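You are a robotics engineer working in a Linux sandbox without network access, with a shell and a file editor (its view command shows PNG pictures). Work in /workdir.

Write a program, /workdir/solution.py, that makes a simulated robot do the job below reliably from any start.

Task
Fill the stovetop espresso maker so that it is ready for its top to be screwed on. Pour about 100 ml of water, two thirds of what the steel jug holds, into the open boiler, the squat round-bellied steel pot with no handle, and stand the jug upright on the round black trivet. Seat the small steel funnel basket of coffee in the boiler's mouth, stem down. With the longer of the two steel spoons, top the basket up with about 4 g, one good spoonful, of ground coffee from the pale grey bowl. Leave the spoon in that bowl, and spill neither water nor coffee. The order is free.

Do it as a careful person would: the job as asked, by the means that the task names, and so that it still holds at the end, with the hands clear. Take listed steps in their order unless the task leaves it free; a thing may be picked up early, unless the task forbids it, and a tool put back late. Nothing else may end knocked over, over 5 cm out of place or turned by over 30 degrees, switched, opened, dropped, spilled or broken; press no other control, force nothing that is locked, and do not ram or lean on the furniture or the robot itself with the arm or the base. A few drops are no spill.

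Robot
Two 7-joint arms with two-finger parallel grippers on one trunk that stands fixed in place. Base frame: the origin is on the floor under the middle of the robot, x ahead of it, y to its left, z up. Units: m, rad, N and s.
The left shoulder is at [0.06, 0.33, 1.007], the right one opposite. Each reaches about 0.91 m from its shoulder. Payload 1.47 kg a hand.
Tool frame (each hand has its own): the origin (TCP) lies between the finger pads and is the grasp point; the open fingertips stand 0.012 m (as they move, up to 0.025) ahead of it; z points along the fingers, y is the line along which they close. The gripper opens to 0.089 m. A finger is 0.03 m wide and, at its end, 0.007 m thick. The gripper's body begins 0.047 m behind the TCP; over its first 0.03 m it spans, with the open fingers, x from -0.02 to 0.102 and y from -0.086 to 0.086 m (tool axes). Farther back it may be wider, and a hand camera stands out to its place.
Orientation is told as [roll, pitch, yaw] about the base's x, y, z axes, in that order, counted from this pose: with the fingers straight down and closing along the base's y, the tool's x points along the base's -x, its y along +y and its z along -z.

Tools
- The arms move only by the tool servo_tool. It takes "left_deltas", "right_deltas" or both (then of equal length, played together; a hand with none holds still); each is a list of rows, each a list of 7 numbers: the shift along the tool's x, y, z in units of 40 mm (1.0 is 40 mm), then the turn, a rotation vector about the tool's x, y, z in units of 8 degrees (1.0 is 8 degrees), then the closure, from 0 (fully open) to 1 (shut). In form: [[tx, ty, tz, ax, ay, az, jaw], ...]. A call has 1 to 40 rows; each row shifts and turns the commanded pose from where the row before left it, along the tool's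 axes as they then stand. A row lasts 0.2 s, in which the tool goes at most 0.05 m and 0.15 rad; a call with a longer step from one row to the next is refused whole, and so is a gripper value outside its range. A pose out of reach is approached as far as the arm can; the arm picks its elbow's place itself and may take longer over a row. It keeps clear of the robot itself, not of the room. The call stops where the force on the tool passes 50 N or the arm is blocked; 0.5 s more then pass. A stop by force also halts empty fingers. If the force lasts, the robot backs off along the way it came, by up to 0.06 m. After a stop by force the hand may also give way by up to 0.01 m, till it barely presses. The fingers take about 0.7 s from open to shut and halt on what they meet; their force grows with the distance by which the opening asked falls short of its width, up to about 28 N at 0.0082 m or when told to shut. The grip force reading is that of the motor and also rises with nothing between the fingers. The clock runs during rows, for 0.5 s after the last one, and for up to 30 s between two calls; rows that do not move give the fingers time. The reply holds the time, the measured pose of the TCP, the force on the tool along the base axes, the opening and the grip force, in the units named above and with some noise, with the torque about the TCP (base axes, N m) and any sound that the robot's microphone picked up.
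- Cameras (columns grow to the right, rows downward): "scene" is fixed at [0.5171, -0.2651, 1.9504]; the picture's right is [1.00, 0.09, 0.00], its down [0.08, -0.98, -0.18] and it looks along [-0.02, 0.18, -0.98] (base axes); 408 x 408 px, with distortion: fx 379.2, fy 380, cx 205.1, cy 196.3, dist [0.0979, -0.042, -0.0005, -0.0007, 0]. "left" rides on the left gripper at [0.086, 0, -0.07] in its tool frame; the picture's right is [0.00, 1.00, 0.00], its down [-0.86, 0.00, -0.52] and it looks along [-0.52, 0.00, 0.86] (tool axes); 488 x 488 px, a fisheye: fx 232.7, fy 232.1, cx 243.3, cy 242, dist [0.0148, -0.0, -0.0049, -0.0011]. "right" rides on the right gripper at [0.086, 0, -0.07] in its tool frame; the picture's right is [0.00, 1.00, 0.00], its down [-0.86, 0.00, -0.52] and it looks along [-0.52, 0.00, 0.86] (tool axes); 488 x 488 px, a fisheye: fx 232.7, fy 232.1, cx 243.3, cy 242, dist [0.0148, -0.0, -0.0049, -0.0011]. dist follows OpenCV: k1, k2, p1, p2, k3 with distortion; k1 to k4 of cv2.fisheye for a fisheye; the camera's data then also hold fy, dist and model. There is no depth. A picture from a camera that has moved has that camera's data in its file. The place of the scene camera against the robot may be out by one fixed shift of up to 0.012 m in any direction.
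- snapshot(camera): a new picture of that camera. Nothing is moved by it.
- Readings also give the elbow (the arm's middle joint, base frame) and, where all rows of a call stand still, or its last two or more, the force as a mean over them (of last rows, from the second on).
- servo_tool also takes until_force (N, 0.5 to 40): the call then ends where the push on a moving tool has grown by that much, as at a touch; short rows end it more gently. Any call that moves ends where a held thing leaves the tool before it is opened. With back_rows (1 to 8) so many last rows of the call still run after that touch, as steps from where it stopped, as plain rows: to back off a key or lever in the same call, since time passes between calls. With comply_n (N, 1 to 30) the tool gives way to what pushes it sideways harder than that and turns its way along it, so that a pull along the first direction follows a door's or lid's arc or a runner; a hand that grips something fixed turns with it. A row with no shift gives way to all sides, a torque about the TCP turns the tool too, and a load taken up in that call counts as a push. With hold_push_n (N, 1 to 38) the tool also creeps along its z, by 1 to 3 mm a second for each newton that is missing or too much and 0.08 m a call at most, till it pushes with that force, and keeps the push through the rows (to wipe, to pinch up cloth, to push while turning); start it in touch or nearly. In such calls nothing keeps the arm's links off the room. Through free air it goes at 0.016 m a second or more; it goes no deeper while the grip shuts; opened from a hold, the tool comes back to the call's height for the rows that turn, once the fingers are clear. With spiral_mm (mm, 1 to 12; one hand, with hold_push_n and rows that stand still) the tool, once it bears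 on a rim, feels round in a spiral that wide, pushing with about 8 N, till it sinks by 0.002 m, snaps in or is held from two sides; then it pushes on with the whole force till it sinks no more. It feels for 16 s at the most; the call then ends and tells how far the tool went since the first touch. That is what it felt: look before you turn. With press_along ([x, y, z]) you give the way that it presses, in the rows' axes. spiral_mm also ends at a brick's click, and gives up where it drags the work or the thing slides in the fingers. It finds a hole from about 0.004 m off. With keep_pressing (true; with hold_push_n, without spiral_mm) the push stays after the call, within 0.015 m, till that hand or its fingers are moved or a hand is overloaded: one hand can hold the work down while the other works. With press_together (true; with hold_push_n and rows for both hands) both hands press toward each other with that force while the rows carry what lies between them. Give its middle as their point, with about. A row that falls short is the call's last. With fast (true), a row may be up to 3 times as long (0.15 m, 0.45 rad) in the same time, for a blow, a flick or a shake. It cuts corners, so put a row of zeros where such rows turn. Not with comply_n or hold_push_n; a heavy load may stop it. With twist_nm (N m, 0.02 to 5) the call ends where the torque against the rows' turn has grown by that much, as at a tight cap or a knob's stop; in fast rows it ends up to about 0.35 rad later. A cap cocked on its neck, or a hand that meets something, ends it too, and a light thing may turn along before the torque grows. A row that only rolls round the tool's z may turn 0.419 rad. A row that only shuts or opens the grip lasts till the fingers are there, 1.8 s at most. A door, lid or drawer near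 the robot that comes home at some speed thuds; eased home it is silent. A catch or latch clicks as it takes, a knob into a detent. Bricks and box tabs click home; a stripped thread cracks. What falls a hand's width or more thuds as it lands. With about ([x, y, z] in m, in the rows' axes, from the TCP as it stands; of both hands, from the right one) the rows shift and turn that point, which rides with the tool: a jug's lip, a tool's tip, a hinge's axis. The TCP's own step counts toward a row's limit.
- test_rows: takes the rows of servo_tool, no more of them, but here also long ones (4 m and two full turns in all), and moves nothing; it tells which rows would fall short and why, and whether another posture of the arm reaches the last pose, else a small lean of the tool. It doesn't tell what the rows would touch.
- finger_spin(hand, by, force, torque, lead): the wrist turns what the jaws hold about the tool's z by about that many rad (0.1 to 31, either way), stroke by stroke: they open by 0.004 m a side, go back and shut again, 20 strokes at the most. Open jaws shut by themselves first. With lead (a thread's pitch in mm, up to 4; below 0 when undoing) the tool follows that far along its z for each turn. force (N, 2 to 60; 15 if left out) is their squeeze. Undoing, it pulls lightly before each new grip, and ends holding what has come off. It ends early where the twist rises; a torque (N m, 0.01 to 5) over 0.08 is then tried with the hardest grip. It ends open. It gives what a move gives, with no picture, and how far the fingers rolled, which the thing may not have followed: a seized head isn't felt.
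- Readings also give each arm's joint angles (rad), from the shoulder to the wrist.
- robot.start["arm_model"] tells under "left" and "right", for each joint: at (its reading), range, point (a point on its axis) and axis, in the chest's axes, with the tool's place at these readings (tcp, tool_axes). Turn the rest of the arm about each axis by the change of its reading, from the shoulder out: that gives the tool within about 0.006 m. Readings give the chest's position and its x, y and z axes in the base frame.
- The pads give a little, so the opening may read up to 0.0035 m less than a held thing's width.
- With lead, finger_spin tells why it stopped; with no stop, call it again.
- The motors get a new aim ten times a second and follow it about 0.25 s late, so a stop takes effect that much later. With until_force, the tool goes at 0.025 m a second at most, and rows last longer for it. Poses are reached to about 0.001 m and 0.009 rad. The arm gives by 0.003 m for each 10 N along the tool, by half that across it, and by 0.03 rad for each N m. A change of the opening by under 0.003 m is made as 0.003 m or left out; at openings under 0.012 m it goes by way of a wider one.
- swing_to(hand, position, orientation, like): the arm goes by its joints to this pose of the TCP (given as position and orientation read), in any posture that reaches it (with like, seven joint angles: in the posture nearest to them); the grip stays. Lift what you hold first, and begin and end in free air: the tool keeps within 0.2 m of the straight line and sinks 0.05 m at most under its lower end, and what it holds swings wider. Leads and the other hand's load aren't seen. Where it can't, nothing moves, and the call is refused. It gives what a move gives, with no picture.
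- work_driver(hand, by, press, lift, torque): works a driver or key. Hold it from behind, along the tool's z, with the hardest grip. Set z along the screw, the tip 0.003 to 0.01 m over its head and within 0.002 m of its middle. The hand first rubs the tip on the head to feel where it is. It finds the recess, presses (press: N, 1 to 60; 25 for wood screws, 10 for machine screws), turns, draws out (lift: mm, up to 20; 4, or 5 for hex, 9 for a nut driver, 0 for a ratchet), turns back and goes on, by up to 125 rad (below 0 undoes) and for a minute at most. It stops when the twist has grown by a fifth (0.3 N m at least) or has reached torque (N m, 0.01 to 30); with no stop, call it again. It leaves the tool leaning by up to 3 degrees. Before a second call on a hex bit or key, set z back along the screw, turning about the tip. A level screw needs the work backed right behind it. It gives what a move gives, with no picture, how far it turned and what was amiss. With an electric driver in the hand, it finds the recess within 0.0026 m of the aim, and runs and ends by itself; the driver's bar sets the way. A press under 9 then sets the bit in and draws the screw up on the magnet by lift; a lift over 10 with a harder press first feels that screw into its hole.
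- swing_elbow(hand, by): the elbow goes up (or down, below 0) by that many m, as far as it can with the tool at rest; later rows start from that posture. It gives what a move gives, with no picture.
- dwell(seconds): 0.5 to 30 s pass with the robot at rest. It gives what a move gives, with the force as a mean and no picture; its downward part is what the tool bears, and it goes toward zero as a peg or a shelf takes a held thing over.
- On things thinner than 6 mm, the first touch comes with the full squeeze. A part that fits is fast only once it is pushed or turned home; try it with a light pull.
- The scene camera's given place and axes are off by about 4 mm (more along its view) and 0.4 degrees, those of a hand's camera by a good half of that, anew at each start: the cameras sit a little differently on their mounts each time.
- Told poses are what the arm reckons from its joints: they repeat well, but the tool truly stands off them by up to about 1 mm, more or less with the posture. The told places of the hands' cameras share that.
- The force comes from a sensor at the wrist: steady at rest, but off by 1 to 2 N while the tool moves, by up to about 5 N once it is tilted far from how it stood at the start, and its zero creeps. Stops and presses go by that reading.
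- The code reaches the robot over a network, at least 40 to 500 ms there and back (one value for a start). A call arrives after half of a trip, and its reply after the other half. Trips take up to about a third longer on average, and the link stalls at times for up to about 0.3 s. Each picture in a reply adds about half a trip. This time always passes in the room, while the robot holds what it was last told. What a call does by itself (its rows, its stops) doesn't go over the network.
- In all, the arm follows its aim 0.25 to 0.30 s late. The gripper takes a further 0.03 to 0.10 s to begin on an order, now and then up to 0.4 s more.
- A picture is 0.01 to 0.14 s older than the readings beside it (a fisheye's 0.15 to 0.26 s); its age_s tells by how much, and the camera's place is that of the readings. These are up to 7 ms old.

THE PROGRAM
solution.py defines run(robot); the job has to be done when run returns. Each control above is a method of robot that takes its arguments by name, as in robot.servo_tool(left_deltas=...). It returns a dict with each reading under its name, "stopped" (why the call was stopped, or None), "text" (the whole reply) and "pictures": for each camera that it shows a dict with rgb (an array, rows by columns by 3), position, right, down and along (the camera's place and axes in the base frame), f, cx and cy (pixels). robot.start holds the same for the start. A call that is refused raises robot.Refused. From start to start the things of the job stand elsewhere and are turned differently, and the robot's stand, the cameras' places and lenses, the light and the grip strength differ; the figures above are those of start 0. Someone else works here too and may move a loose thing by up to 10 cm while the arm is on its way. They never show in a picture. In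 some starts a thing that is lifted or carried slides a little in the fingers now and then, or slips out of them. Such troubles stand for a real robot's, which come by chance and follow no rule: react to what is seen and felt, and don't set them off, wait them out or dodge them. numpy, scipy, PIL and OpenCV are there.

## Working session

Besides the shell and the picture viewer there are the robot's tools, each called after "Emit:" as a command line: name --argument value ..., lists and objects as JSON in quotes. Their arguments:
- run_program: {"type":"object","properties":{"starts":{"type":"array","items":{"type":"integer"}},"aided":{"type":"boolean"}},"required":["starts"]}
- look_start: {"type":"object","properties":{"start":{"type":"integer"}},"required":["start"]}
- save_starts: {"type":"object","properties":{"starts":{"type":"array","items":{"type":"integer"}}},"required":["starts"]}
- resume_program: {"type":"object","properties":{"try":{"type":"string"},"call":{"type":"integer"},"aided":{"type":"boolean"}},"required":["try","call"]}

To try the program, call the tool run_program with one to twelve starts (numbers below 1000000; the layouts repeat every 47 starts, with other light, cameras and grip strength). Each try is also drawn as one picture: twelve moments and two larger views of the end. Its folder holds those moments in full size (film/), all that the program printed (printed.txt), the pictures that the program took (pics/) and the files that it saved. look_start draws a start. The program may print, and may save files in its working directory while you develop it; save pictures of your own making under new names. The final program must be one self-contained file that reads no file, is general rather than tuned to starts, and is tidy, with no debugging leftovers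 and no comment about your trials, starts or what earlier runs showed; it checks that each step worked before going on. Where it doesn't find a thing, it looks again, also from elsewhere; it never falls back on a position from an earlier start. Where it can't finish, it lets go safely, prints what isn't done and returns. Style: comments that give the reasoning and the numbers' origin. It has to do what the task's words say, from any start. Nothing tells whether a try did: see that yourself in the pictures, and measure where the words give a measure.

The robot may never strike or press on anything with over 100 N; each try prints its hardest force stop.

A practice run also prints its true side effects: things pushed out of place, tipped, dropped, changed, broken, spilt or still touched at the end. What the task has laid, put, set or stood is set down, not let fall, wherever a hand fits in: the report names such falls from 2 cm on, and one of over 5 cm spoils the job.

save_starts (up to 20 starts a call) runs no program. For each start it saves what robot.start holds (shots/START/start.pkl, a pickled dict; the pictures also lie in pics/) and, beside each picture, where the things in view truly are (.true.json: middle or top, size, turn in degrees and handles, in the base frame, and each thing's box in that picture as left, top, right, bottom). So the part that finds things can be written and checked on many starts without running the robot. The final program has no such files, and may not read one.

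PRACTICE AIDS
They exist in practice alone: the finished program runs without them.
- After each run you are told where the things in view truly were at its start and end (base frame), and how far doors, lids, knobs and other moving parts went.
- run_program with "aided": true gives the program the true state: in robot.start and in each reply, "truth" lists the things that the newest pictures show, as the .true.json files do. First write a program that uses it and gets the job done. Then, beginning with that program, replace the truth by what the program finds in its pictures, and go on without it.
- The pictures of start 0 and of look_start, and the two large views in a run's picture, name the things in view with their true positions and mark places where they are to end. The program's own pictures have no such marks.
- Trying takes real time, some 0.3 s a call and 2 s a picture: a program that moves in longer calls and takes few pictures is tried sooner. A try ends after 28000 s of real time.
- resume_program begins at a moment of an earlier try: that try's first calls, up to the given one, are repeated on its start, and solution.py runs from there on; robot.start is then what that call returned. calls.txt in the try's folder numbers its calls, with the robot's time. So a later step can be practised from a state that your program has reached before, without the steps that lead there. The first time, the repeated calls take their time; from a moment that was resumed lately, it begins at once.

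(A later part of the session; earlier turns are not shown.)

```bash
cd /workdir && cat src/b_see.py
```

```text
# ---------------------------------------------------------------- seeing

def ring(radius):
    return radius * np.array([heading(angle) for angle in np.linspace(0, 2 * np.pi, 49)])


def mirrored(line):
    return [line, line * (1, -1, 1)]


def dense(line, count):
    """A line through these points (x, y, z in mm), evenly divided."""
    line = np.array(line) / 1000
    length = np.r_[0, np.cumsum(np.linalg.norm(np.diff(line, axis=0), axis=1))]
    return np.stack([np.interp(np.linspace(0, length[-1], count), length, axis) for axis in line.T], 1)


def teardrop():
    """The jug's rim: a circle drawn out into the spout, opposite the handle."""
    angles = np.linspace(-180, 180, 61)
    radii = 0.0341 + 0.0085 * np.exp(-(angles / 19) ** 2)
    return -radii[:, None] * np.array([heading(angle * DEG) for angle in angles])


# Edges that show from any side, in each thing's own frame: first those in the plane of its rim, then the rest.
OUTLINE = {
    'jug': ([teardrop()],
            mirrored(dense([(x, 7.7, z) for x, z in ((41, -15), (52, -12.6), (63.5, -15), (73, -22.5), (78, -33), (79, -45))], 11))),
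    'boiler': ([ring(0.0333)], []),
    'basket': ([ring(0.0291)], []),
    'bowl': ([ring(0.064)], []),
    'trivet': ([ring(0.090)], []),
    'spoon': (mirrored(dense([(29, 0, 0), (29, 6, 0), (25, 10, 0), (18, 14.5, 0), (8, 18.5, 0), (-2, 19.7, 0), (-10, 18.5, 0),
                              (-20, 14, 0), (-25, 10, 0), (-31, 3.5, 0)], 21)),
              mirrored(dense([(-34, 3, 3), (-42, 3, 4), (-65, 3.6, 0.5), (-95, 5, -5), (-135, 6.2, -11.5), (-157, 6, -12.5)], 19))),
}
# The agreement that counts as a find. Speckles and other things' edges reach about 0.3.
SURE = 0.36


def edge_field(rgb, blur):
    """For each pixel, how clearly an edge runs through it and which way: cosine and sine of twice its angle.

    Polished steel may be lighter or darker than what lies behind it, so the sense of an edge is
    left out, and its strength is taken against its surroundings.
    """
    image = cv2.GaussianBlur(rgb.astype(np.float32), (0, 0), 0.6 * blur)
    across, down = cv2.Scharr(image, -1, 1, 0) / 32, cv2.Scharr(image, -1, 0, 1) / 32
    parts = np.stack([down ** 2 - across ** 2, -2 * across * down, across ** 2 + down ** 2], -1).mean(2)
    parts = cv2.GaussianBlur(parts, (0, 0), 0.8 * blur)
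    # A slope of one grey level per blur is grain.
    floor = cv2.GaussianBlur(parts[..., 2], (0, 0), 3 * blur) + blur ** -2
    return parts[..., :2] / (parts[..., 2] + floor)[..., None]


class View:
    """A camera's picture, with its place corrected by the measured `mount` error."""

    def __init__(self, picture, mount=None):
        mount = np.zeros(6) if mount is None else mount
        self.picture = picture
        self.rgb = np.ascontiguousarray(picture['rgb'])
        axes = Rotation.from_matrix([picture['right'], picture['down'], picture['along']]).as_matrix()
        self.position = np.array(picture['position']) + mount[:3] @ axes
        self.axes = Rotation.from_rotvec(mount[3:]).as_matrix() @ axes
        self.focal = np.array([picture['f'], picture['fy']])
        self.centre = np.array([picture['cx'], picture['cy']])
        self.fisheye = len(picture['dist']) == 4
        self.lens = np.r_[np.array(picture['dist'])[3::-1] if self.fisheye else picture['dist'][1::-1], 1]
        self.fields = {}

    def pixels(self, points):
        """Where points appear in the picture."""
        seen = (points - self.position) @ self.axes.T
        across = np.hypot(seen[..., 0], seen[..., 1]) + 1e-9
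        out = np.arctan2(across, seen[..., 2]) if self.fisheye else across / seen[..., 2]
        return seen[..., :2] * (out * np.polyval(self.lens, out ** 2) / across)[..., None] * self.focal + self.centre

    def shows(self, pixels):
        """Whether pixels lie in the picture and, for a hand's camera, in its round image and above the palm."""
        inside = (np.minimum(pixels, len(self.rgb) - 1 - pixels) > 2).all(-1)
        if self.fisheye:
            off = (pixels - self.centre) / self.focal
            inside &= (np.hypot(off[..., 0], off[..., 1]) < 1.12) & (off[..., 1] < 0.6)
        return inside

    def sample(self, points):
        """The colours at a grid of points."""
        return cv2.remap(self.rgb, self.pixels(points).astype(np.float32), None, cv2.INTER_CUBIC)

    def fineness(self, point):
        """Pixels to the metre at a point."""
        return self.focal[0] / np.linalg.norm(point - self.position, axis=-1)

    def support(self, frames, lines, blur):
        """For each pose of an outline: how far the edges agree with it, and how much of it is in view."""
        level = max(0, round(2 * np.log2(blur * self.fineness(frames[0, :3, 3]))))
        if level not in self.fields:
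            self.fields[level] = edge_field(self.rgb, 2 ** (level / 2))
        drawn = [self.pixels(line @ frames[:, :3, :3].swapaxes(1, 2) + frames[:, None, :3, 3]) for line in lines]
        middles = np.concatenate([line[:, 1:] + line[:, :-1] for line in drawn], 1) / 2
        steps = np.concatenate([np.diff(line, axis=1) for line in drawn], 1) @ (1, 1j)
        field = map_coordinates(self.fields[level] @ (1, -1j), (middles[..., 1], middles[..., 0]), order=1)
        shown = self.shows(middles)
        return ((field * steps ** 2).real / np.abs(steps) ** 2 * shown).mean(1), shown.mean(1)

    def colours(self, frame, radius):
        """The colours on a circle in a frame's x-y plane, as far as it is in view."""
        points = ring(radius) @ frame[:3, :3].T + frame[:3, 3]
        return self.sample(points[None])[0, self.shows(self.pixels(points))].astype(float)


def sheet(frame, reach, step):
    """A square grid of points in a frame's x-y plane; columns go along x, rows along y."""
    ticks = np.arange(-round(reach / step), round(reach / step) + 1) * step
    return frame[:3, 3] + ticks[None, :, None] * frame[:3, 0] + ticks[:, None, None] * frame[:3, 1]


def is_coffee(colours):
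    """Ground coffee is the only thing here with half as much red again as green, in any light."""
    return (colours[..., 0] > 1.3 * colours[..., 1] + 3) & (colours[..., 0] > 1.6 * colours[..., 2])


def agreement(views, name, frames, blur):
    """How well each pose of a thing fits the views: 0 for chance, about 0.5 for a clear outline."""
    total = weight = 0
    for view in views:
        support, shown = view.support(frames, sum(OUTLINE[name], []), blur)
        worth = view.fineness(frames[0, :3, 3])
        total, weight = total + worth * support, weight + worth * shown
    # An outline that is mostly out of view proves little.
    return total / np.maximum(weight, 0.6 * max(view.fineness(frames[0, :3, 3]) for view in views))


def fit(views, name, guess, spread, pivot=None, count=400):
    """The pose near a guess that fits the views best, and its agreement.

    `spread` tells how far the thing may have shifted along and turned about the axes of `pivot`.
    A cloud of poses is drawn, and drawn again round its best, on ever sharper edges.
    """
    pivot = guess if pivot is None else pivot
    spread, chance = np.array(spread), np.random.default_rng(0)
    best = np.zeros((1, 6))
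    for share, blur in ((1, 3), (0.4, 2), (0.2, 1.4), (0.12, 1), (0.08, 1), (0.05, 1), (0.03, 1), (0.015, 1)):
        tries = np.vstack([best, best[chance.integers(len(best), size=count)] + share * chance.normal(size=(count, 6))])
        motions = np.tile(np.eye(4), (len(tries), 1, 1))
        motions[:, :3, 3] = tries[:, :3] * spread[:3]
        motions[:, :3, :3] = Rotation.from_rotvec(tries[:, 3:] * spread[3:]).as_matrix()
        frames = pivot @ motions @ np.linalg.solve(pivot, guess)
        scores = agreement(views, name, frames, blur / 1000)
        # Where the edges leave a choice, the smaller change is the likelier.
        order = np.argsort(0.003 * (tries ** 2 * (spread > 0)).sum(1) - scores)
        best = tries[order[:12]]
    return frames[order[0]], scores[order[0]]


def candidates(views, name, middle, reach):
    """The places within reach of `middle`, at its height, whose edges look most like a thing's rim."""
    step = 0.0015
    points = sheet(pose(middle), reach + 0.05, step)
    total, weight = 0, 0
    for view in views:
        # Near views from above count most.
        worth = view.shows(view.pixels(points)) * (view.fineness(points) / view.focal[0]) ** 3 * (view.position[2] - middle[2]) ** 2
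        total, weight = total + worth * (edge_field(view.sample(points), 1.2) @ (1, 1j)), weight + worth
    field = total / (weight + 1e-6)
    scores = np.zeros(field.shape)
    for bearing in range(0, 360, 10) if name in HEADED else [0]:
        stamp = np.zeros((131, 131), complex)
        for line in OUTLINE[name][0]:
            line = dense(line * 1000, 200) @ turn(Z, bearing * DEG).T @ (1, 1j, 0) / step
            cells = np.round(line[1:] + 65 + 65j)
            np.add.at(stamp, (cells.imag.astype(int), cells.real.astype(int)), (np.diff(line) / np.abs(np.diff(line))) ** 2)
        scores = np.maximum(scores, sum(cv2.filter2D(part(field), -1, part(stamp), borderType=cv2.BORDER_CONSTANT) for part in (np.real, np.imag)))
    peaks = (scores == cv2.dilate(scores, np.ones((9, 9)))) & (np.abs(points - middle).max(-1) <= reach)
    return points[peaks][np.argsort(-scores[peaks])]


def has_its_colours(views, name, frame):
    """Tells apart rings of like size: the basket from the boiler, the trivet from the rings on the hob."""
    def colours(radius):
        return np.vstack([view.colours(frame, radius) for view in views] + [np.zeros((1, 3))])

    if name == 'trivet':
        return np.percentile(colours(0.105), 70) > 1.5 * np.percentile(colours(0.086), 40) + 20
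    if name == 'bowl':
        return is_coffee(colours(0.035)).mean() > 0.3
    return name == 'spoon' or (is_coffee(colours(0.014)).mean() > 0.4) == (name == 'basket')


def locate(views, name, guess, reach, free):
    """A thing's pose, at the height of a guess and within reach of it, on a place that is `free`; or None."""
    found = [(None, SURE)]
    spread = (0.002, 0.002, 0, 0, 0, 3 * DEG * (name in HEADED))
    places = [place for place in candidates(views, name, guess[:3, 3], reach) if free(place)]
    for frame in [guess] + [pose(place) for place in places[:5]]:
        place = frame[:3, 3]
        seeing = sorted((view for view in views if view.shows(view.pixels(place))), key=lambda view: -view.fineness(place))[:4]
        if not seeing or not has_its_colours(seeing, name, frame):
            continue
        if name in HEADED and frame is not guess:
            for blur in (0.003, 0.0014):
                frames = np.array([pose(frame[:3, 3], turn(Z, bearing * DEG)) for bearing in range(0, 360, 4)])
                frame = fit(seeing, name, frames[agreement(seeing, name, frames, blur).argmax()], spread, count=50)[0]
        fitted, score = fit(seeing, name, frame, spread, count=100)
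        # A thing is seldom moved, so a fit where it last stood needs less proof.
        found.append((fitted, score + 0.08 * (frame is guess)))
    locate.scores = sorted((round(float(pair[1]), 2) for pair in found[1:]), reverse=True)
    return max(found, key=lambda pair: pair[1])[0]


def mount_error(pictures):
    """How a hand camera really sits: the shift and turn that make its views of the counter agree."""
    views = [View(picture) for picture in pictures]
    step, reach = 0.001, 0.25
    marks = []
    for view in views:
        centre = np.r_[view.position[:2], COUNTER]
        flat = cv2.cvtColor(view.sample(sheet(pose(centre), reach, step)), cv2.COLOR_RGB2GRAY)
        spots, looks = cv2.SIFT_create(1500, contrastThreshold=0.02).detectAndCompute(flat, None)
        # OpenCV's SIFT reports its spots a quarter of a pixel too far along both axes.
        points = np.array([centre + np.r_[(np.array(spot.pt) - 0.25) * step - reach, 0] for spot in spots])
        marks.append((points, looks / np.linalg.norm(looks, axis=1, keepdims=True)))
    pairs = []
    for i, (points, looks) in enumerate(marks):
        for j, (others, other_looks) in enumerate(marks[:i]):
            likeness = looks @ other_looks.T * (np.linalg.norm(points[:, None] - others, axis=2) < 0.02)
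            best = likeness.argmax(1)
            sure = (likeness.max(1) > 0.94) & (likeness.argmax(0)[best] == np.arange(len(best)))
            pairs.append([(k, (spots - views[k].position) @ views[k].axes.T)
                          for k, spots in ((i, points[sure]), (j, others[best[sure]]))])

    def misses(mount):
        def landing(index, rays):
            view = View(pictures[index], mount)
            rays = rays @ view.axes
            return view.position[:2] + rays[:, :2] * (COUNTER - view.position[2]) / rays[:, 2:]
        return np.concatenate([(landing(*first) - landing(*second)).ravel() for first, second in pairs])

    def costs(mount):
        # Misses count less beyond 0.5 mm (speckles off the counter's plane, wrong pairs);
        # the error itself is expected to be some 2 mm and 4 mrad.
        miss = misses(mount) / 0.0005
        return np.r_[miss / (1 + miss ** 2) ** 0.25, mount[:3] / 0.002, mount[3:] / 0.004]

    return least_squares(costs, np.zeros(6), x_scale=1e-3).x
```

```bash
cd /workdir && cat src/c_arm.py
```

```text
# ---------------------------------------------------------------- the arms

class Arm:
    """One arm: its newest readings, a model of its joints, and smooth moves."""

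    def __init__(self, robot, side):
        self.robot, self.side, self.reply = robot, side, robot.start
        self.outward = 1 if side == 'left' else -1
        self.jaw = 0.0
        self.mount = None   # how its camera is off, once measured
        model = robot.start['arm_model'][side]
        chest, axes = np.array(robot.start['chest position']), np.array(robot.start['chest axes'])
        self.rest = np.array(model['at'])
        self.low, self.high = np.array(model['range']).T
        self.points = chest + np.array(model['point']) @ axes
        self.axes = np.array(model['axis']) @ axes
        self.axes /= np.linalg.norm(self.axes, axis=1, keepdims=True)
        self.crosses = [np.cross(np.eye(3), axis) for axis in self.axes]
        self.tool = pose(chest + np.array(model['tcp']) @ axes,
                         Rotation.from_matrix((np.array(model['tool_axes']) @ axes).T).as_matrix())
        self.shoulder = self.points[0]

    def read(self, name):
        return np.array(self.reply[f'{self.side}_{name}'], float)

    @property
    def now(self):
        axes = Rotation.from_euler('xyz', self.read('orientation')).as_matrix() @ hand(np.pi)
        return pose(self.read('position'), axes)

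    @property
    def gap(self):
        return float(self.read('finger_gap'))

    def away(self, point):
        """The bearing from the shoulder to a point."""
        return bearing_of(point[:2] - self.shoulder[:2])

    # ---- the model; all of it takes stacks of joint angles

    def chain(self, angles):
        """The tool's pose, and each joint's place and axis."""
        count = len(angles)
        spin, shift = np.tile(np.eye(3), (count, 1, 1)), np.zeros((count, 3))
        points, axes = np.empty((2, count, 7, 3))
        for i, cross in enumerate(self.crosses):
            change = (angles[:, i] - self.rest[i])[:, None, None]
            points[:, i], axes[:, i] = spin @ self.points[i] + shift, spin @ self.axes[i]
            spin = spin @ (np.eye(3) + np.sin(change) * cross + (1 - np.cos(change)) * (cross @ cross))
            shift = points[:, i] - spin @ self.points[i]
        moved = np.tile(np.eye(4), (count, 1, 1))
        moved[:, :3, :3], moved[:, :3, 3] = spin, shift
        return moved @ self.tool, points, axes

    def follow(self, angles, goals, rounds):
        """Go to the goals with the least motion of the joints, as the robot's servo does."""
        for _ in range(rounds):
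            tools, points, axes = self.chain(angles)
            twist = Rotation.from_matrix(goals[:, :3, :3] @ tools[:, :3, :3].swapaxes(1, 2)).as_rotvec()
            error = np.hstack([goals[:, :3, 3] - tools[:, :3, 3], twist])
            rates = np.concatenate([np.cross(axes, tools[:, None, :3, 3] - points), axes], 2)
            step = (rates @ np.linalg.solve(rates.swapaxes(1, 2) @ rates + 1e-4 * np.eye(6), error[..., None]))[..., 0]
            angles = angles + step / np.maximum(1, np.abs(step).max(1, keepdims=True) / 0.5)
        return angles

    def postures(self, goals):
        """Five postures for each goal, with the elbow up and more or less to one side."""
        sense = np.sign(self.axes[0, 2])
        seeds = [[sense * self.away(goal[:3, 3]) - swivel, 0.4, swivel, 1.4, 0, 1.3,
                  -sense * wrap(bearing_of(goal[:3, 1]) + np.pi / 2 - self.away(goal[:3, 3]))]
                 for goal in goals for swivel in (0, -0.5, 0.5, -1.1, 1.1)]
        return wrap(self.follow(np.array(seeds), np.repeat(goals, 5, 0), 14))

    def balls(self, angles, gap, load=()):
        """The hand, its load and the forearm as spheres (x, y, z, radius), fingertips first."""
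        tools, points, _ = self.chain(angles)
        fingers = [(0, side * y, z, radius) for y, z, radius in (
            (gap / 2 + 0.004, 0.005, 0.016), (gap / 2 + 0.016, -0.025, 0.02),
            (gap / 4 + 0.043, -0.06, 0.021), (0.025, -0.068, 0.022)) for side in (1, -1)]
        body = [(0, 0, -0.112, 0.058), (0, 0, -0.19, 0.05), (0.086, 0, -0.082, 0.027)]
        held = np.array(fingers + body + list(load))
        links = [points[:, 3] + (points[:, 4] - points[:, 3]) * share for share in (0, 0.35, 0.7, 1)]
        centres = np.concatenate([held[:, :3] @ tools[:, :3, :3].swapaxes(1, 2) + tools[:, None, :3, 3],
                                  np.stack(links, 1)], 1)
        radii = np.tile(np.r_[held[:, 3], [0.07] * 4], (len(angles), 1))
        return np.concatenate([centres, radii[..., None]], 2)

    # ---- real moves

    def move(self, route, speed=0.2, spin=0.6, jaw=None, **stops):
        """Go through these poses, easing in and out. Tells whether the move was stopped."""
        self.jaw = self.jaw if jaw is None else jaw
        route = np.array([self.now, *route])
        distance, angle = apart(route[:-1], route[1:])
        clock = np.r_[0, np.cumsum(np.maximum(distance / speed, angle / spin) + 1e-6)]
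        # A row lasts 0.2 s; the first and last two are shorter steps.
        count = int(np.ceil(clock[-1] / 0.2)) + (2 if clock[-1] > 0.2 else 0)
        pace = np.minimum(np.minimum(np.arange(1, count + 1), np.arange(count, 0, -1)), 3)
        rows, before = [], route[0]
        for place in np.interp(np.cumsum(pace) / pace.sum() * clock[-1], clock, np.arange(len(route))):
            leg = min(int(place), len(route) - 2)
            after = blend(route[leg], route[leg + 1], place - leg)
            step = np.linalg.solve(before, after)
            rows.append([*step[:3, 3] / 0.04, *Rotation.from_matrix(step[:3, :3]).as_rotvec() / (8 * DEG), self.jaw])
            before = after
        for batch in np.array_split(np.array(rows), int(np.ceil(count / 40))):
            self.reply = self.robot.servo_tool(**{f'{self.side}_deltas': batch.tolist()}, **stops)
            if self.reply['stopped']:
                return True
        return False

    def go(self, route, **pace):
        """A move through free air, which has to arrive."""
        if self.move(route, **pace):
            raise Setback(f'the {self.side} hand was stopped: {self.reply["stopped"]}')
        distance, angle = apart(self.now, route[-1])
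        if distance > 0.008 or angle > 0.05:
            raise Setback(f'the {self.side} hand fell short')

    def feel(self, goal, force, speed=0.012):
        """Creep toward a goal till the push has grown by `force`. Tells whether it touched."""
        return self.move([goal], speed=speed, until_force=force)

    def grip(self, jaw):
        self.jaw = jaw
        self.reply = self.robot.servo_tool(**{f'{self.side}_deltas': [[0] * 6 + [jaw]]})

    def slide(self, goal):
        """Creep to a goal past things close by. Tells whether it got there; one stop may be a mere jolt."""
        for _ in range(2):
            if not self.feel(goal, 2.5, speed=0.025) or apart(self.now, goal)[0] < 0.004:
                return True
        return False

    def swing(self, plan):
        """Go by the joints to the start of a plan's route."""
        goal, angles = plan.route[0], plan.angles[0]
        orientation = Rotation.from_matrix(goal[:3, :3] @ hand(np.pi).T).as_euler('xyz')
        try:
            self.reply = self.robot.swing_to(hand=self.side, position=goal[:3, 3].tolist(),
                                             orientation=orientation.tolist(), like=angles.tolist())
        except self.robot.Refused as refusal:
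            raise Setback(f'the {self.side} arm would not swing: {refusal}')
        if self.reply['stopped']:
            raise Setback(f'the {self.side} arm was stopped: {self.reply["stopped"]}')

    def lift_force(self, seconds=0.5):
        """The upward force on the hand at rest."""
        self.reply = self.robot.dwell(seconds=seconds)
        return self.read('mean force')[2]
```

```bash
cd /workdir && wc src/d_job.py && sed -n 1,330p src/d_job.py
```

```text
  711  4277 36524 src/d_job.py


# ---------------------------------------------------------------- the job

Option = namedtuple('Option', 'cost route note', defaults=[None])
Plan = namedtuple('Plan', 'cost route note angles')
# The way of a `point` of a held thing at a `target`: steps of how far it is along a bearing from
# the target's middle, how far over its rim, and by how many degrees the held thing's x is dipped.
Path = namedtuple('Path', 'target point steps')

OPEN_GAP = 0.089
# The opening of the shut fingers when they hold each thing.
HELD_GAP = {'jug': (0.070, 0.087), 'basket': (0.058, 0.073), 'spoon': (0.0045, 0.018)}
# How far each thing is apt to slide along the tool's axes and to turn about them.
SLACK = {'jug': (0.012, 0.002, 0.006, 3 * DEG, 6 * DEG, 3 * DEG),
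         'basket': (0.003, 0.001, 0.006, 2 * DEG, 3 * DEG, 0),
         'spoon': (0.004, 0.001, 0.004, 5 * DEG, 6 * DEG, 4 * DEG)}
# What is carried, as spheres (x, y, z, radius) in its own frame.
LOAD = {
    'jug': [(*(0.028 * heading(angle * DEG))[:2], -0.095, 0.016) for angle in range(0, 360, 60)]
    + [(0, 0, -0.03, 0.045), (0.06, 0, -0.045, 0.03)],
    'basket': [(0, 0, -0.005, 0.035), (0, 0, -0.048, 0.012)],
    'spoon': [(0.012, 0, 0.004, 0.018), (-0.012, 0, 0.004, 0.018), (-0.15, 0, -0.003, 0.012)],
}
# From this height up, a hand's joints may swing it about over everything on the counter.
SAFE_HEIGHT = 1.13

# Where the left hand looks over the counter from (x, y, z, bearing, lean); the right hand mirrors it.
# The views differ in place, bearing and lean, so that they also show how the camera sits.
SURVEY = [(0.42, 0.27, 1.16, -100, 10), (0.54, 0.14, 1.18, -15, 30), (0.37, 0.20, 1.13, 25, 10)]

# The jug is held from the side with one finger through its handle, whose opening spans 0.945
# to 0.995. Should it slide, it hangs on that finger, 0.02 lower; so it is carried with the
# fingers level and its base 0.045 over the boiler. The finger under the spout needs 0.035 over
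# the rim. The spout stays 0.01 short of the middle, as the water leaves it forward.
JUG_GRIP_HEIGHT = 0.969
POURING = Path('boiler', (-0.043, 0, 0), [(0.01, 0.155, 0), (0.01, 0.135, -25), (0.01, 0.11, -50),
                                          (0.01, 0.075, -50), (0.01, 0.035, -62), (0.01, 0.035, -86)])
STANDING = Path('trivet', (0, 0, -JUG_HEIGHT), [(0, 0.095, 0), (0, 0.04, 0), (0, 0, 0)])
WATER_ML = 100
JUG_ML = 150    # as 100 ml are two thirds of it
# Degrees of tilt, and the millilitres that stay in this jug at that tilt (measured).
TILTS, KEPT_ML = np.array([(62, 190), (66, 150), (70, 114), (74, 83), (78, 59), (81, 45), (83.5, 35), (86, 26)]).T
NEWTON_PER_ML = 0.00981

# The fingertips reach 0.021 below the basket's flange, so that it may slide in them and stay. They
# come to rest on the boiler's rim with the cup inside it. The first step leaves the rim in view.
BASKET_GRIP_DEPTH = 0.0015
SEATING = Path('boiler', (0, 0, 0), [(-0.045, 0.097, 0), (0, 0.097, 0), (0, 0.045, 0), (0, 0.02, 0)])

# The spoon is pinched by its neck. There it arches highest over the hob and is nearly square;
# further back it is flat and rolls over between the pads.
SPOON_GRIP_BACK = 0.060
SPOON_JAW = 0.7
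# The coffee lies 0.02 under the bowl's rim. The head goes in steeply, flattens as it goes on, and rises level.
SCOOPING = Path('bowl', (0, 0, 0), [(0, 0.048, 0), (-0.012, 0.018, 40), (-0.004, -0.016, 40), (0.011, -0.024, 28),
                                    (0.017, -0.014, 15), (0.016, 0.013, 0), (0.005, 0.038, 0)])
# Coffee starts to slide off the tip at about 30 degrees, and the last of it goes at 70.
TIPPING = Path('boiler', (0.029, 0, 0), [(-0.04, 0.045, 0), (0.016, 0.035, 0), (0.016, 0.02, 0), (0.010, 0.008, 25),
                                         (0.004, 0.007, 45), (-0.002, 0.009, 80), (-0.002, 0.02, 80)])
# The head on the coffee and the handle on the rim, with most of the weight inside the bowl.
LEAVING = Path('bowl', (0, 0, 0), [(0.01, 0.048, 0), (0.018, 0.013, 20), (0.018, -0.013, 14)])


class Job:
    def __init__(self, robot):
        self.robot = robot
        self.left, self.right = Arm(robot, 'left'), Arm(robot, 'right')
        self.things = {}            # name: frame, for what stands about
        self.holder = None          # the arm that holds something,
        self.held = None            # that thing's name,
        self.in_hand = None         # its frame in the tool's,
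        self.origin = None          # and the frame in which it stood
        self.kept = JUG_ML          # millilitres left by the steepest tilt so far
        self.weighed = 0.0          # millilitres gone by weight
        self.seated = False         # the basket lies in the boiler
        self.tipped = False         # the spoon has been tipped over the basket

    def other(self, arm):
        return self.left if arm is self.right else self.right

    # ---- planning

    def distances(self, balls, touching):
        """From spheres (x, y, z, radius) to each standing thing that they may not touch."""
        found = []
        for name, thing in self.things.items():
            for offset, radius, top in BULK[name] if name not in touching else []:
                aside = np.linalg.norm(balls[..., :2] - thing[:2, 3] - offset * thing[:2, 0], axis=-1) - radius
                above = balls[..., 2] - thing[2, 3] - top
                found.append(np.hypot(aside.clip(0), above.clip(0)) + np.maximum(aside, above).clip(None, 0) - balls[..., 3])
        return found

    def clearances(self, arm, balls, touching):
        """For an arm's stacks of spheres, the least distance to each obstacle."""
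        centres, radii = balls[..., :3], balls[..., 3]
        # Jars and pans stand well behind the things of the job; none of them is higher than 1.15.
        back = max([0.7] + [thing[0, 3] + BULK[name][0][1] for name, thing in self.things.items()]) + 0.1
        gaps = self.distances(balls, touching) + [np.maximum(back - centres[..., 0], centres[..., 2] - 1.15) - radii]
        # The fingers may go down to the counter, the rest may not.
        gaps.append(centres[..., 4:, 2] - radii[..., 4:] - HOB)
        other = self.other(arm)
        load = self.load(self.held, self.in_hand) if other is self.holder else []
        gaps.append(np.min([np.linalg.norm(centres - ball[:3], axis=-1) - radii - ball[3] - 0.02
                            for ball in other.balls(other.read('joint angles')[None], other.gap, load)[0]], 0))
        return np.stack([gap.min(-1) for gap in gaps], -1)

    @staticmethod
    def load(name, in_hand):
        return [(*(in_hand @ (x, y, z, 1))[:3], radius) for x, y, z, radius in LOAD[name]]

    def plans(self, arm, options, swing=False, start=None, gap=OPEN_GAP, load=(), touching=()):
        """The options that the arm can follow, best first.

        With `swing` the arm first goes by its joints to the start of a route, in a posture of
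        its choice; else it sets out from where it is, or from the joint angles `start`.
        """
        if not options:
            return []
        routes = np.array([option.route for option in options])
        start = arm.read('joint angles') if start is None else start
        if swing:
            angles = arm.postures(routes[:, 0])
            routes = np.repeat(routes, len(angles) // len(options), 0)
            trail = [start + (angles - start) * share for share in (0.2, 0.4, 0.6, 0.8, 1)]
        else:
            angles = np.tile(start, (len(options), 1))
            routes = np.concatenate([arm.chain(angles)[0][:, None], routes], 1)
            trail = []
        first, miss = max(len(trail) - 1, 0), apart(arm.chain(angles)[0], routes[:, 0])[0]
        for leg in range(routes.shape[1] - 1):
            distance, angle = apart(routes[:, leg], routes[:, leg + 1])
            count = int(max(distance.max() / 0.05, angle.max() / 0.3)) + 1
            for step in range(count):
                goals = blend(routes[:, leg], routes[:, leg + 1], (step + 1) / count)
                angles = arm.follow(angles, goals, 3)
                distance, angle = apart(arm.chain(angles)[0], goals)
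                miss = np.maximum(miss, distance + 0.1 * angle)
                trail.append(angles)
        trail = np.stack(trail, 1)
        # Margins, as shares of a comfortable one. The elbow is straight at 0.4 rad, and the
        # arm gets in its own way with the elbow or the wrist folded beyond about 2.8 rad.
        low, high = arm.low + 0.05, arm.high - 0.05
        low[3], high[3], high[5] = 0.62, 2.75, 2.6
        joints = np.minimum(trail - low, high - trail).min(1) / 0.35
        able = np.flatnonzero((miss < 0.002) & (joints.min(1) > 0))
        if not len(able):
            return []
        balls = arm.balls(trail[able].reshape(-1, 7), gap, load)
        room = self.clearances(arm, balls, touching).reshape(len(able), trail.shape[1], -1).min(1) / 0.03
        margins = np.hstack([joints[able], room])
        travel = np.abs(np.diff(trail[able], axis=1, prepend=np.tile(start, (len(able), 1, 1)))).max(2).sum(1)
        # A swivelled shoulder brings the elbow down, so that counts against a route too.
        costs = ((1 - margins).clip(0) ** 2).sum(1) + 0.05 * travel + 0.1 * np.abs(trail[able, :, 2]).max(1)
        found = []
        for index, cost, margin in zip(able, costs, margins.min(1)):
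            option = options[index * len(options) // len(routes)]
            if margin > 0:
                found.append(Plan(option.cost + cost, option.route, option.note, trail[index, first:]))
        return sorted(found, key=lambda plan: plan.cost)

    @staticmethod
    def best(purpose, plans):
        if not plans:
            raise Setback(f'there is no way to {purpose}')
        return min(plans, key=lambda plan: plan.cost)

    @staticmethod
    def with_sequel(plans, sequels, count=8):
        """Of the best plans, those from whose end the work can go on, with the cost of that added."""
        return [plan._replace(cost=plan.cost + sequel.cost) for plan in plans[:count] for sequel in sequels(plan)[:1]]

    @staticmethod
    def overhead(arm, frame, height=SAFE_HEIGHT):
        """A pose raised to `height`, and drawn in as far as the arm needs to reach it."""
        raised = at_height(frame, max(height, frame[2, 3]))
        # The wrist lies 0.26 behind the TCP and easily gets 0.66 from the shoulder.
        wrist = raised[:3, 3] - 0.26 * raised[:3, 2] - arm.shoulder
        excess = np.hypot(*wrist[:2]) - np.sqrt(0.66 ** 2 - wrist[2] ** 2)
        return shifted(raised, -max(excess, 0) * heading(bearing_of(wrist)))

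    def poses(self, path, bearing, in_hand=None):
        """The hand's poses for a path."""
        in_hand = self.in_hand if in_hand is None else in_hand
        found = []
        for along, up, dip in path.steps:
            axes = turn(Z, bearing) @ turn(Y, dip * DEG) @ in_hand[:3, :3].T
            if path.point == POURING.point or (path is STANDING and not found):
                axes = levelled(axes)
            place = self.things[path.target][:3, 3] + along * heading(bearing) + up * Z
            found.append(pose(place - axes @ (in_hand @ (*path.point, 1))[:3], axes))
        return found

    def deliveries(self, arm, name, in_hand, path, start=None):
        """Plans to lift a held thing, carry it to a path and go through that, from any bearing."""
        start = arm.read('joint angles') if start is None else start
        now = arm.chain(start[None])[0][0]
        facing = bearing_of((now @ in_hand)[:, 0])
        first = self.poses(path, facing, in_hand)[0]
        lifted = self.overhead(arm, pose(now[:3, 3], first[:3, :3]), first[2, 3])
        options = []
        for bearing in np.arange(0, 360, 15) * DEG:
            poses = self.poses(path, bearing, in_hand)
            options += [Option(0, [lifted, *way, *poses[1:]], bearing) for way in ways(lifted, poses[0])]
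        return self.plans(arm, options, start=start, gap=np.mean(HELD_GAP[name]), load=self.load(name, in_hand),
                          touching=[name, path.target])

    # ---- free hands

    def rise(self, arm):
        if arm.now[2, 3] < SAFE_HEIGHT - 0.01:
            arm.go([self.overhead(arm, arm.now, arm.now[2, 3] + 0.06), self.overhead(arm, arm.now)], speed=0.15)

    def park(self, arm):
        """Take an empty hand out to its side, clear of the counter and of the other arm's work."""
        spot = np.array([0.30, 0.48 * arm.outward, 1.22])
        if arm is not self.holder and np.linalg.norm(arm.now[:3, 3] - spot) > 0.02:
            self.rise(arm)
            options = [Option(0, [pose(spot, hand(bearing * DEG))]) for bearing in range(0, 360, 30)]
            arm.swing(self.best('park', self.plans(arm, options, swing=True)))

    # ---- looking

    def view(self, arm=None):
        """A new picture from a hand, or else from the scene camera."""
        camera = arm.side if arm else 'scene'
        return View(self.robot.snapshot(camera=camera)['pictures'][camera], arm and arm.mount)

    def tour(self, arm, shift):
        """Views of the whole counter from an empty hand. The first tour also measures how its camera sits."""
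        self.park(self.other(arm))
        self.rise(arm)
        pictures = []
        for x, y, z, bearing, lean in SURVEY:
            spot = pose((x + shift, (y - shift) * arm.outward, z), hand(bearing * DEG * arm.outward, lean * DEG))
            for plan in self.plans(arm, [Option(0, [spot])], swing=True)[:1]:
                arm.swing(plan)
                pictures.append(self.view(arm).picture)
        if arm.mount is None:
            arm.mount = mount_error([self.robot.start['pictures'][arm.side]] + pictures)
        return [View(picture, arm.mount) for picture in pictures]

    def find(self, name, views, guess, reach):
        def free(place):
            near = [other for other, thing in self.things.items() if np.linalg.norm(thing[:2, 3] - place[:2]) < 0.055]
            return 0.2 < place[0] < 0.97 and set(near) <= {name, 'trivet'}

        return locate(views, 'basket' if name == 'boiler' and self.seated else name, guess, reach, free)

    def survey(self):
        """Find all that is not in a hand, anywhere on the counter; what is missed is sought from other places."""
        guesses = {name: self.things.get(name, pose((0.6, 0, RIM[name]))) for name in RIM
                   if name != self.held and not (name == 'basket' and self.seated)}
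        views = []
        for shift in (0, 0.08, -0.08):
            for arm in (self.left, self.right):
                views += [self.view(arm)] if arm is self.holder else self.tour(arm, shift)
            for name, guess in list(guesses.items()):
                frame = self.find(name, views, guess, 0.5)
                if frame is not None:
                    self.things[name] = frame
                    del guesses[name]
            if not guesses:
                return
        raise Setback(f'the {" and the ".join(guesses)} cannot be found')

    def look(self, name, arm=None):
        """Find a thing again, which someone may have moved by 0.1. Returns how far it is from where it was."""
        old = self.things[name]
        new = self.find(name, [self.view(arm)], old, 0.13)
        if new is None:
            raise Setback(f'the {name} is not to be seen where it was')
        self.things[name] = new
        return apart(old, new)[0]

    def approach(self, arm, name, choose, jaw=0.0):
        """Bring an empty hand close to a thing, and return the rest of its route, aimed by a last look.

        `choose` makes the plan: the pose to swing to, the pose close by, the grip.
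        """
        self.park(self.other(arm))
        for _ in range(4):
            self.rise(arm)
            planned, plan = self.things[name], choose(self.things[name])
            arm.swing(plan)
            for step in (blend(plan.route[0], plan.route[1], 0.5), plan.route[1], None):
                self.look(name, arm)
                distance, angle = apart(planned, self.things[name])
                if distance > 0.012 or angle > 10 * DEG:
                    break
                if step is None:
                    return [self.things[name] @ np.linalg.solve(planned, step) for step in plan.route[1:]]
                arm.go([step], jaw=jaw)
        raise Setback(f'the {name} does not stay in its place')

    # ---- holding

    def take(self, arm, name):
        """Shut the fingers on a thing."""
        arm.grip(1.0)
        self.holder, self.held, self.origin = arm, name, self.things.pop(name)
        if name not in HEADED:
            self.origin = pose(self.origin[:3, 3], turn(Z, bearing_of(arm.now[:, 0])))
        self.in_hand = np.linalg.solve(arm.now, self.origin)
        self.carry([])

    def holds(self):
        least, most = HELD_GAP[self.held]
        return least < self.holder.gap < most

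    def carry(self, route, **pace):
        if route:
            self.holder.go(route, **pace)
        if not self.holds():
            raise Setback(f'the {self.held} is not in the fingers (opening {self.holder.gap:.3f})')

    def inspect(self):
        """See how the held thing lies in the fingers now. Returns the view."""
        arm, view = self.holder, self.view(self.holder)
        frame, score = fit([view], self.held, arm.now @ self.in_hand, SLACK[self.held], arm.now, count=800)
        self.score = score
        if score < SURE / 2:
            raise Setback(f'the {self.held} is not to be seen in the fingers')
        self.in_hand = np.linalg.solve(arm.now, frame)
        return view

    def deliver(self, purpose, path, sequel=None, spin=0.5):
        """Carry what is held to the start of a path. Returns the path's bearing."""
        arm, name = self.holder, self.held
        self.park(self.other(arm))
```

```bash
cd /workdir && sed -n 331,800p src/d_job.py
```

```text
        self.inspect()
        plans = self.deliveries(arm, name, self.in_hand, path)
        if sequel:
            plans = self.with_sequel(plans, lambda plan: self.deliveries(arm, name, self.in_hand, sequel, plan.angles[-1]))
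        plan = self.best(purpose, plans)
        self.carry(plan.route[:1], speed=0.08, spin=0.3)
        self.carry(plan.route[1:5], speed=0.12, spin=spin)
        self.inspect()
        return plan.note

    def aim(self, path, bearing, step, camera):
        """Look at a path's target from one of its steps, and follow it if it has been moved."""
        for _ in range(3):
            if self.look(path.target, camera) < 0.015:
                return self.poses(path, bearing)
            self.carry([self.poses(path, bearing)[step]], speed=0.1)
        raise Setback(f'the {path.target} does not stay in its place')

    def set_down(self, down):
        """Lower what is held till it stands. A stop by force can be a mere jolt, so press once to be sure."""
        arm = self.holder
        for _ in range(4):
            if not arm.feel(shifted(down, -0.01 * Z), 3):
                break
            touching = arm.lift_force()
            arm.go([shifted(arm.now, -0.0015 * Z)])
            print('press', round(arm.lift_force() - touching, 2), round(arm.now[2, 3] - down[2, 3], 4))
            if arm.lift_force() - touching > 1:
                return
        raise Setback(f'the {self.held} found nothing to stand on')

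    def release(self, height, jaw=0.0):
        """Let go of a thing whose rim is then at `height`."""
        frame = self.holder.now @ self.in_hand
        self.holder.grip(jaw)
        self.things[self.held] = pose((*frame[:2, 3], height), turn(Z, bearing_of(frame[:, 0])))
        self.holder = self.held = None

    # ---- water

    def hook_plans(self, jugs):
        """Ways to take the jug from either side, for each of its frames, that lead on to the pour."""
        options = []
        for jug in jugs:
            for side in (1, -1):
                # Leaning further, the wrist would come too near the counter.
                axes = hand(bearing_of(jug[:, 0]) + side * np.pi / 2, 82 * DEG)
                # The spout makes the body reach further on its side.
                grip = pose(jug[:3, 3] - 0.003 * jug[:3, 0] + (JUG_GRIP_HEIGHT - RIM['jug']) * Z, axes)
                before = shifted(grip, -0.07 * axes[:, 2])
                options.append(Option(0, [at_height(before, SAFE_HEIGHT), before, grip], jug))
        return self.with_sequel(
            self.plans(self.right, options, swing=True, touching=['jug']),
            lambda plan: self.deliveries(self.right, 'jug', np.linalg.solve(plan.route[-1], plan.note), POURING, plan.angles[-1]))

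    def turn_jug(self):
        """Take the jug from above and turn it, just clear of the counter, so that its handle can be hooked."""
        arm, lift = self.right, 0.012 * Z

        def hooks(jug):
            return self.hook_plans([pose(jug[:3, 3], turn(Z, bearing * DEG)) for bearing in range(0, 360, 20)])

        def turns(angles, in_hand, goals):
            now = shifted(arm.chain(angles[None])[0][0], lift)
            options = [Option(goal.cost, [now, *way]) for goal in goals
                       for way in ways(now, shifted(goal.note @ np.linalg.inv(in_hand), lift))]
            return self.plans(arm, options, start=angles, load=self.load('jug', in_hand)[-2:], touching=['jug'])

        def choose(jug):
            # The rim stays 0.005 under the palm.
            grips = [pose(jug[:3, 3] - 0.042 * Z, hand(bearing_of(jug[:, 0]) + facing)) for facing in (0, np.pi)]
            options = [Option(0, [self.overhead(arm, grip), shifted(grip, 0.085 * Z), grip]) for grip in grips]
            goals = hooks(jug)
            return self.best('turn the jug', self.with_sequel(
                self.plans(arm, options, swing=True, touching=['jug']),
                lambda plan: turns(plan.angles[-1], np.linalg.solve(plan.route[-1], jug), goals)))

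        above, grip = self.approach(arm, 'jug', choose)
        arm.go([above], speed=0.05)
        if not arm.slide(grip):
            raise Setback('the fingers did not pass round the jug')
        jug = self.things['jug']
        plan = self.best('turn the jug', turns(arm.read('joint angles'), np.linalg.solve(arm.now, jug), hooks(jug)))
        self.take(arm, 'jug')
        try:
            self.carry([shifted(plan.route[0], 0.004 * Z)], speed=0.04)
            self.carry([shifted(step, 0.004 * Z) for step in plan.route[1:]], speed=0.06)
        finally:
            self.set_down(shifted(arm.now, -lift))
            self.release(jug[2, 3])
            arm.go([shifted(arm.now, 0.07 * Z)], speed=0.08)

    def lift_jug(self):
        arm = self.right
        if self.held == 'jug':
            return
        self.park(self.left)
        self.rise(arm)
        # A cost of 2 means that two margins are used up.
        if min([plan.cost for plan in self.hook_plans([self.things['jug']])], default=np.inf) > 2:
            self.turn_jug()
        before, grip = self.approach(arm, 'jug', lambda jug: self.best('hook the jug', self.hook_plans([jug])))
        arm.go([before], speed=0.05)
        if not arm.slide(grip):
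            arm.slide(before)
            raise Setback('the fingers did not pass round the jug')
        self.take(arm, 'jug')
        self.carry([shifted(arm.now, 0.02 * Z)], speed=0.05)

    def weigh(self, frame):
        """The upward force at a pose. Each move leaves the sensor off by some 0.1 N, so take several."""
        forces = []
        for _ in range(6):
            self.carry([shifted(frame, 0.008 * Z), frame], speed=0.05)
            forces.append(self.holder.lift_force())
        return np.mean(forces)

    @property
    def poured(self):
        """Millilitres in the boiler. The tilt tells it if the jug was filled as stated; the weight
        tells it in any case, but only to some 10 ml. So both count alike."""
        return (JUG_ML - self.kept + self.weighed) / 2

    def tilt_jug(self, bearing, tilt):
        """Pour till the jug, as seen in the fingers, has stood at `tilt` degrees for long enough to run out."""
        along, up, start = POURING.steps[-2]

        def steps(*tilts):
            return self.poses(POURING._replace(steps=[(along, up, -tilt) for tilt in tilts]), bearing)

        self.carry(steps(-start), speed=0.08, spin=0.2)
        reached = -start
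        for goal in (tilt - 3, tilt):
            self.carry(steps(*np.linspace(reached, max(goal, reached), 3)[1:]), spin=0.07)
            self.holder.lift_force(1.5)
            self.inspect()
            reached = np.arccos((self.holder.now @ self.in_hand)[2, 2]) / DEG
            self.kept = min(self.kept, np.interp(reached, TILTS, KEPT_ML))
        self.holder.lift_force(1.5)
        print('tilt', round(tilt, 1), 'reached', round(reached, 1))
        self.carry(steps(-start), spin=0.3)

    def pour(self):
        arm = self.right
        self.lift_jug()
        bearing = self.deliver('pour', POURING, spin=0.45)
        # Upright, the jug hides the boiler from the hand's camera.
        self.carry(self.poses(POURING, bearing)[1:3], speed=0.08, spin=0.3)
        self.inspect()
        ready = self.aim(POURING, bearing, 2, arm)[3]
        before, weighed = self.weigh(ready), self.weighed
        # Water cannot be taken back, so the first pour stops well short and is weighed.
        for wanted in (0.7 * WATER_ML, WATER_ML, WATER_ML, WATER_ML):
            if self.poured > wanted - 10:
                continue
            self.inspect()
            self.aim(POURING, bearing, 3, arm)
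            self.tilt_jug(bearing, np.interp(wanted - self.poured - self.kept, -KEPT_ML, TILTS))
            back = self.poses(POURING, bearing)[3]
            self.weighed = weighed + (self.weigh(pose(back[:3, 3], ready[:3, :3])) - before) / NEWTON_PER_ML
            print('kept', round(self.kept), 'weighed', round(self.weighed), 'poured', round(self.poured))
        self.carry(self.poses(POURING, bearing)[2::-1], speed=0.08, spin=0.4)
        if self.poured < WATER_ML - 20:
            raise Setback(f'only {self.poured:.0f} ml are in the boiler')

    def unhook(self, height):
        """Let go of the standing jug and draw the finger out through the middle of its handle."""
        arm = self.holder
        self.release(height)
        level = at_height(arm.now, min(arm.now[2, 3], height + JUG_GRIP_HEIGHT - RIM['jug'] + 0.008))
        if not (arm.slide(level) and arm.slide(shifted(level, -0.07 * level[:3, 2]))):
            raise Setback('the finger is caught in the handle')

    def stand_jug(self):
        arm = self.right
        self.lift_jug()
        bearing = self.deliver('stand the jug', STANDING)
        # The jug hides the trivet from the hand's camera; the scene camera is right above it.
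        self.carry(self.aim(STANDING, bearing, 0, None)[1:2], speed=0.08, spin=0.3)
        self.inspect()
        near, down = self.poses(STANDING, bearing)[1:]
        self.carry([blend(near, down, 0.3)], speed=0.05, spin=0.3)
        self.set_down(down)
        self.unhook(RIM['trivet'] + JUG_HEIGHT)
        self.rise(arm)
        self.look('jug', arm)
        if apart(self.things['jug'], at_height(self.things['trivet'], self.things['jug'][2, 3]))[0] > 0.04:
            raise Setback('the jug is not in the middle of the trivet')

    # ---- basket

    def lift_basket(self):
        arm = self.left

        def choose(basket):
            grips = [pose(basket[:3, 3] - BASKET_GRIP_DEPTH * Z, hand(arm.away(basket[:3, 3]) + bearing * DEG))
                     for bearing in range(-90, 91, 30)]
            options = [Option(0, [self.overhead(arm, grip), shifted(grip, 0.06 * Z), grip]) for grip in grips]
            return self.best('take the basket', self.with_sequel(
                self.plans(arm, options, swing=True, touching=['basket']),
                lambda plan: self.deliveries(arm, 'basket', pose((0, 0, 0), hand(0)), SEATING, plan.angles[-1]), 3))

        above, grip = self.approach(arm, 'basket', choose)
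        arm.go([above, grip], speed=0.06)
        # It stands on its stem and tips easily, so the fingers close in small steps.
        for jaw in (0.16, 0.2, 0.24, 0.28):
            arm.grip(jaw)
        self.take(arm, 'basket')

    def seat_basket(self):
        arm = self.left
        if self.held != 'basket':
            self.lift_basket()
        bearing = self.deliver('seat the basket', SEATING)
        self.carry(self.aim(SEATING, bearing, 0, arm)[1:3], speed=0.06)
        self.inspect()
        near, seat = self.poses(SEATING, bearing)[2:]
        self.carry([near], speed=0.04)
        # The fingertips are 0.0185 ahead of the TCP.
        resting = RIM['boiler'] + 0.0185
        touched = arm.feel(at_height(seat, resting - 0.004), 2)
        print('seat', touched, round(arm.now[2, 3] - resting, 4))
        if not touched or arm.now[2, 3] > resting + 0.006:
            self.carry([at_height(arm.now, near[2, 3] + 0.05)], speed=0.06)
            raise Setback('the basket did not go into the boiler')
        self.release(SEATED_RIM, 0.15)
        self.things['boiler'], self.seated = pose(self.things.pop('basket')[:3, 3]), True
        arm.go([shifted(arm.now, 0.05 * Z)], speed=0.08)
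        frame, score = fit([self.view(arm)], 'basket', self.things['boiler'], (0.003, 0.003, 0.004, 4 * DEG, 4 * DEG, 0))
        print('seated', round(score, 2), (frame[:3, 3] - self.things['boiler'][:3, 3]).round(4), round(np.arccos(frame[2, 2]) / DEG, 1))

    # ---- coffee

    @staticmethod
    def spoon_grip(facing, lean, side=0):
        """The hand's pose in the frame of a spoon that lies flat."""
        axes = hand(facing * DEG, lean * DEG, side * DEG)
        # The fingertips' lowest corner goes down to the hob beside the neck.
        corner = np.array([-0.015 * np.clip(lean / 15, -1, 1), 0, 0.025])
        back = SPOON_GRIP_BACK + 0.01 * (facing != 0 or lean < 20)
        return pose((-back, 0, HOB - RIM['spoon']) - axes @ corner, axes)

    def spoon_plans(self, arm, spoons, grips):
        """Ways down to the spoon, for each of its frames and each (cost, grip). Their notes number both."""
        options = []
        for i, spoon in enumerate(spoons):
            for j, (cost, grip) in enumerate(grips):
                down = spoon @ grip
                options.append(Option(cost, [self.overhead(arm, down), self.overhead(arm, down, down[2, 3] + 0.04), down], (i, j)))
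        return self.plans(arm, options, swing=True, gap=(1 - SPOON_JAW) * OPEN_GAP, touching=['spoon'])

    def lift_spoon(self, arm, grips):
        above, down = self.approach(
            arm, 'spoon', lambda spoon: self.best('take the spoon', self.spoon_plans(arm, [spoon], grips)), SPOON_JAW)
        arm.go([above, shifted(down, 0.018 * Z)], speed=0.08)
        arm.feel(shifted(down, -0.006 * Z), 3)
        arm.go([shifted(arm.now, 0.0007 * Z)])
        # A first pinch centres the spoon, which may roll as it is pushed; let go, it lies flat again.
        arm.grip(0.89)
        arm.grip(0.84)
        self.take(arm, 'spoon')
        self.carry([self.overhead(arm, arm.now, arm.now[2, 3] + 0.03)], speed=0.08)

    def scooping_grips(self):
        """The grips with which the left arm can scoop from the bowl and go on to the basket, each with its cost."""
        arm, grips = self.left, []
        for lean in (25, 35, 45, 55, 62):
            grip = self.spoon_grip(0, lean)
            in_hand = np.linalg.inv(grip)
            strokes = [self.poses(SCOOPING, arm.away(self.things['bowl'][:3, 3]) + bearing * DEG, in_hand)
                       for bearing in range(-60, 61, 30)]
            options = [Option(abs(lean - 35) / 100, [self.overhead(arm, stroke[0]), *stroke]) for stroke in strokes]
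            plans = self.with_sequel(self.plans(arm, options, swing=True, gap=0.007, touching=['bowl', 'spoon']),
                                     lambda plan: self.deliveries(arm, 'spoon', in_hand, TIPPING, plan.angles[-1]), 3)
            if plans:
                grips.append((min(plan.cost for plan in plans), grip))
        return grips

    def move_spoon(self, wanted):
        """Lay the spoon where one of the wanted grips can take it, or at least nearer to the left arm."""
        places = []
        for x in (0.52, 0.60, 0.68):
            for y in (-0.14, -0.04, 0.06, 0.2, 0.34):
                for bearing in self.left.away(np.array([x, y])) + np.array([-50, 0, 50, 115, 180, -115]) * DEG:
                    place = pose((x, y, RIM['spoon']) + SPOON_GRIP_BACK * heading(bearing), turn(Z, bearing))
                    if np.min(self.distances(np.array(self.load('spoon', place)), ['spoon'])) > 0.035:
                        places.append(place)
        worth = [3 + 10 * np.linalg.norm(place[:2, 3] - self.left.shoulder[:2]) for place in places]
        for plan in self.spoon_plans(self.left, places, wanted):
            worth[plan.note[0]] = min(worth[plan.note[0]], plan.cost)
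        # Tilted sideways the pads meet the neck askew, so that is the last resort.
        grips = [(abs(lean) / 100 + abs(side) / 12, self.spoon_grip(facing, lean, side))
                 for facing in (0, 180) for lean in (-20, 0, 20, 35, 50) for side in (0, -12, 12, -24, 24, -34, 34)]
        choices = []
        for arm in (self.left, self.right):
            picks = {}
            for pick in self.spoon_plans(arm, [self.things['spoon']], grips):
                picks.setdefault(pick.note[1], pick.cost)
            for index, cost in list(picks.items())[:3]:
                grip = (cost, grips[index][1])
                choices += [put._replace(cost=put.cost + worth[put.note[0]], note=(arm, places[put.note[0]], grip))
                            for put in self.spoon_plans(arm, places, [grip])]
        arm, place, grip = self.best('move the spoon', choices).note
        self.lift_spoon(arm, [grip])
        self.rise(arm)
        plan = self.best('lay the spoon down', self.spoon_plans(arm, [place], [grip]))
        arm.swing(plan)
        self.carry(plan.route[1:2])
        self.carry([shifted(plan.route[2], 0.015 * Z)], speed=0.08)
        arm.feel(shifted(plan.route[2], -0.006 * Z), 2)
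        self.release(RIM['spoon'], SPOON_JAW)
        arm.go(plan.route[1:2], speed=0.08)

    def take_spoon(self):
        if self.held == 'spoon':
            return
        for _ in range(4):
            self.park(self.right)
            self.rise(self.left)
            wanted = self.scooping_grips()
            if self.spoon_plans(self.left, [self.things['spoon']], wanted):
                self.lift_spoon(self.left, wanted)
                return
            self.park(self.left)
            self.move_spoon(wanted)
        raise Setback('the spoon cannot be brought within reach')

    def heap(self):
        """The share of the spoon's head that coffee covers."""
        view = self.inspect()
        head = self.holder.now @ self.in_hand
        points = sheet(head, 0.03, 0.001)
        local = (points - head[:3, 3]) @ head[:3, :3]
        share = is_coffee(view.sample(points).astype(float))[np.hypot(local[..., 0] / 0.027, local[..., 1] / 0.017) < 1].mean()
        print('heap', round(share, 2))
        return share

    def scoop(self):
        bearing = self.deliver('scoop', SCOOPING, TIPPING)
        stroke = self.aim(SCOOPING, bearing, 0, self.left)
        self.carry(stroke[1:2], speed=0.1)
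        self.carry(stroke[2:], speed=0.03, spin=0.25)
        self.heap()

    def tip_in(self):
        bearing = self.deliver('empty the spoon', TIPPING)
        self.heap()
        path = self.aim(TIPPING, bearing, 0, self.left)
        self.carry(path[1:3], speed=0.06)
        self.tipped = True
        self.carry(path[3:], speed=0.03, spin=0.2)
        self.carry([path[1], path[0]], speed=0.08)
        self.heap()

    def top_up(self):
        self.take_spoon()
        self.scoop()
        self.tip_in()

    def leave_spoon(self):
        arm = self.left
        self.take_spoon()
        bearing = self.deliver('leave the spoon', LEAVING)
        self.carry(self.aim(LEAVING, bearing, 0, arm)[1:], speed=0.04)
        laid = arm.now @ self.in_hand
        self.release(RIM['spoon'], 0.8)
        del self.things['spoon']
        arm.go([self.overhead(arm, arm.now, arm.now[2, 3] + 0.05)], speed=0.05)
        frame, score = fit([self.view(arm)], 'spoon', laid, (0.005, 0.005, 0.003, 8 * DEG, 4 * DEG, 5 * DEG))
        print('left', round(score, 2), (frame[:3, 3] - laid[:3, 3]).round(4))
        self.park(arm)


def run(robot):
    job = Job(robot)
    job.survey()
    job.pour()
    job.stand_jug()
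    job.seat_basket()
    job.top_up()
    job.leave_spoon()
```

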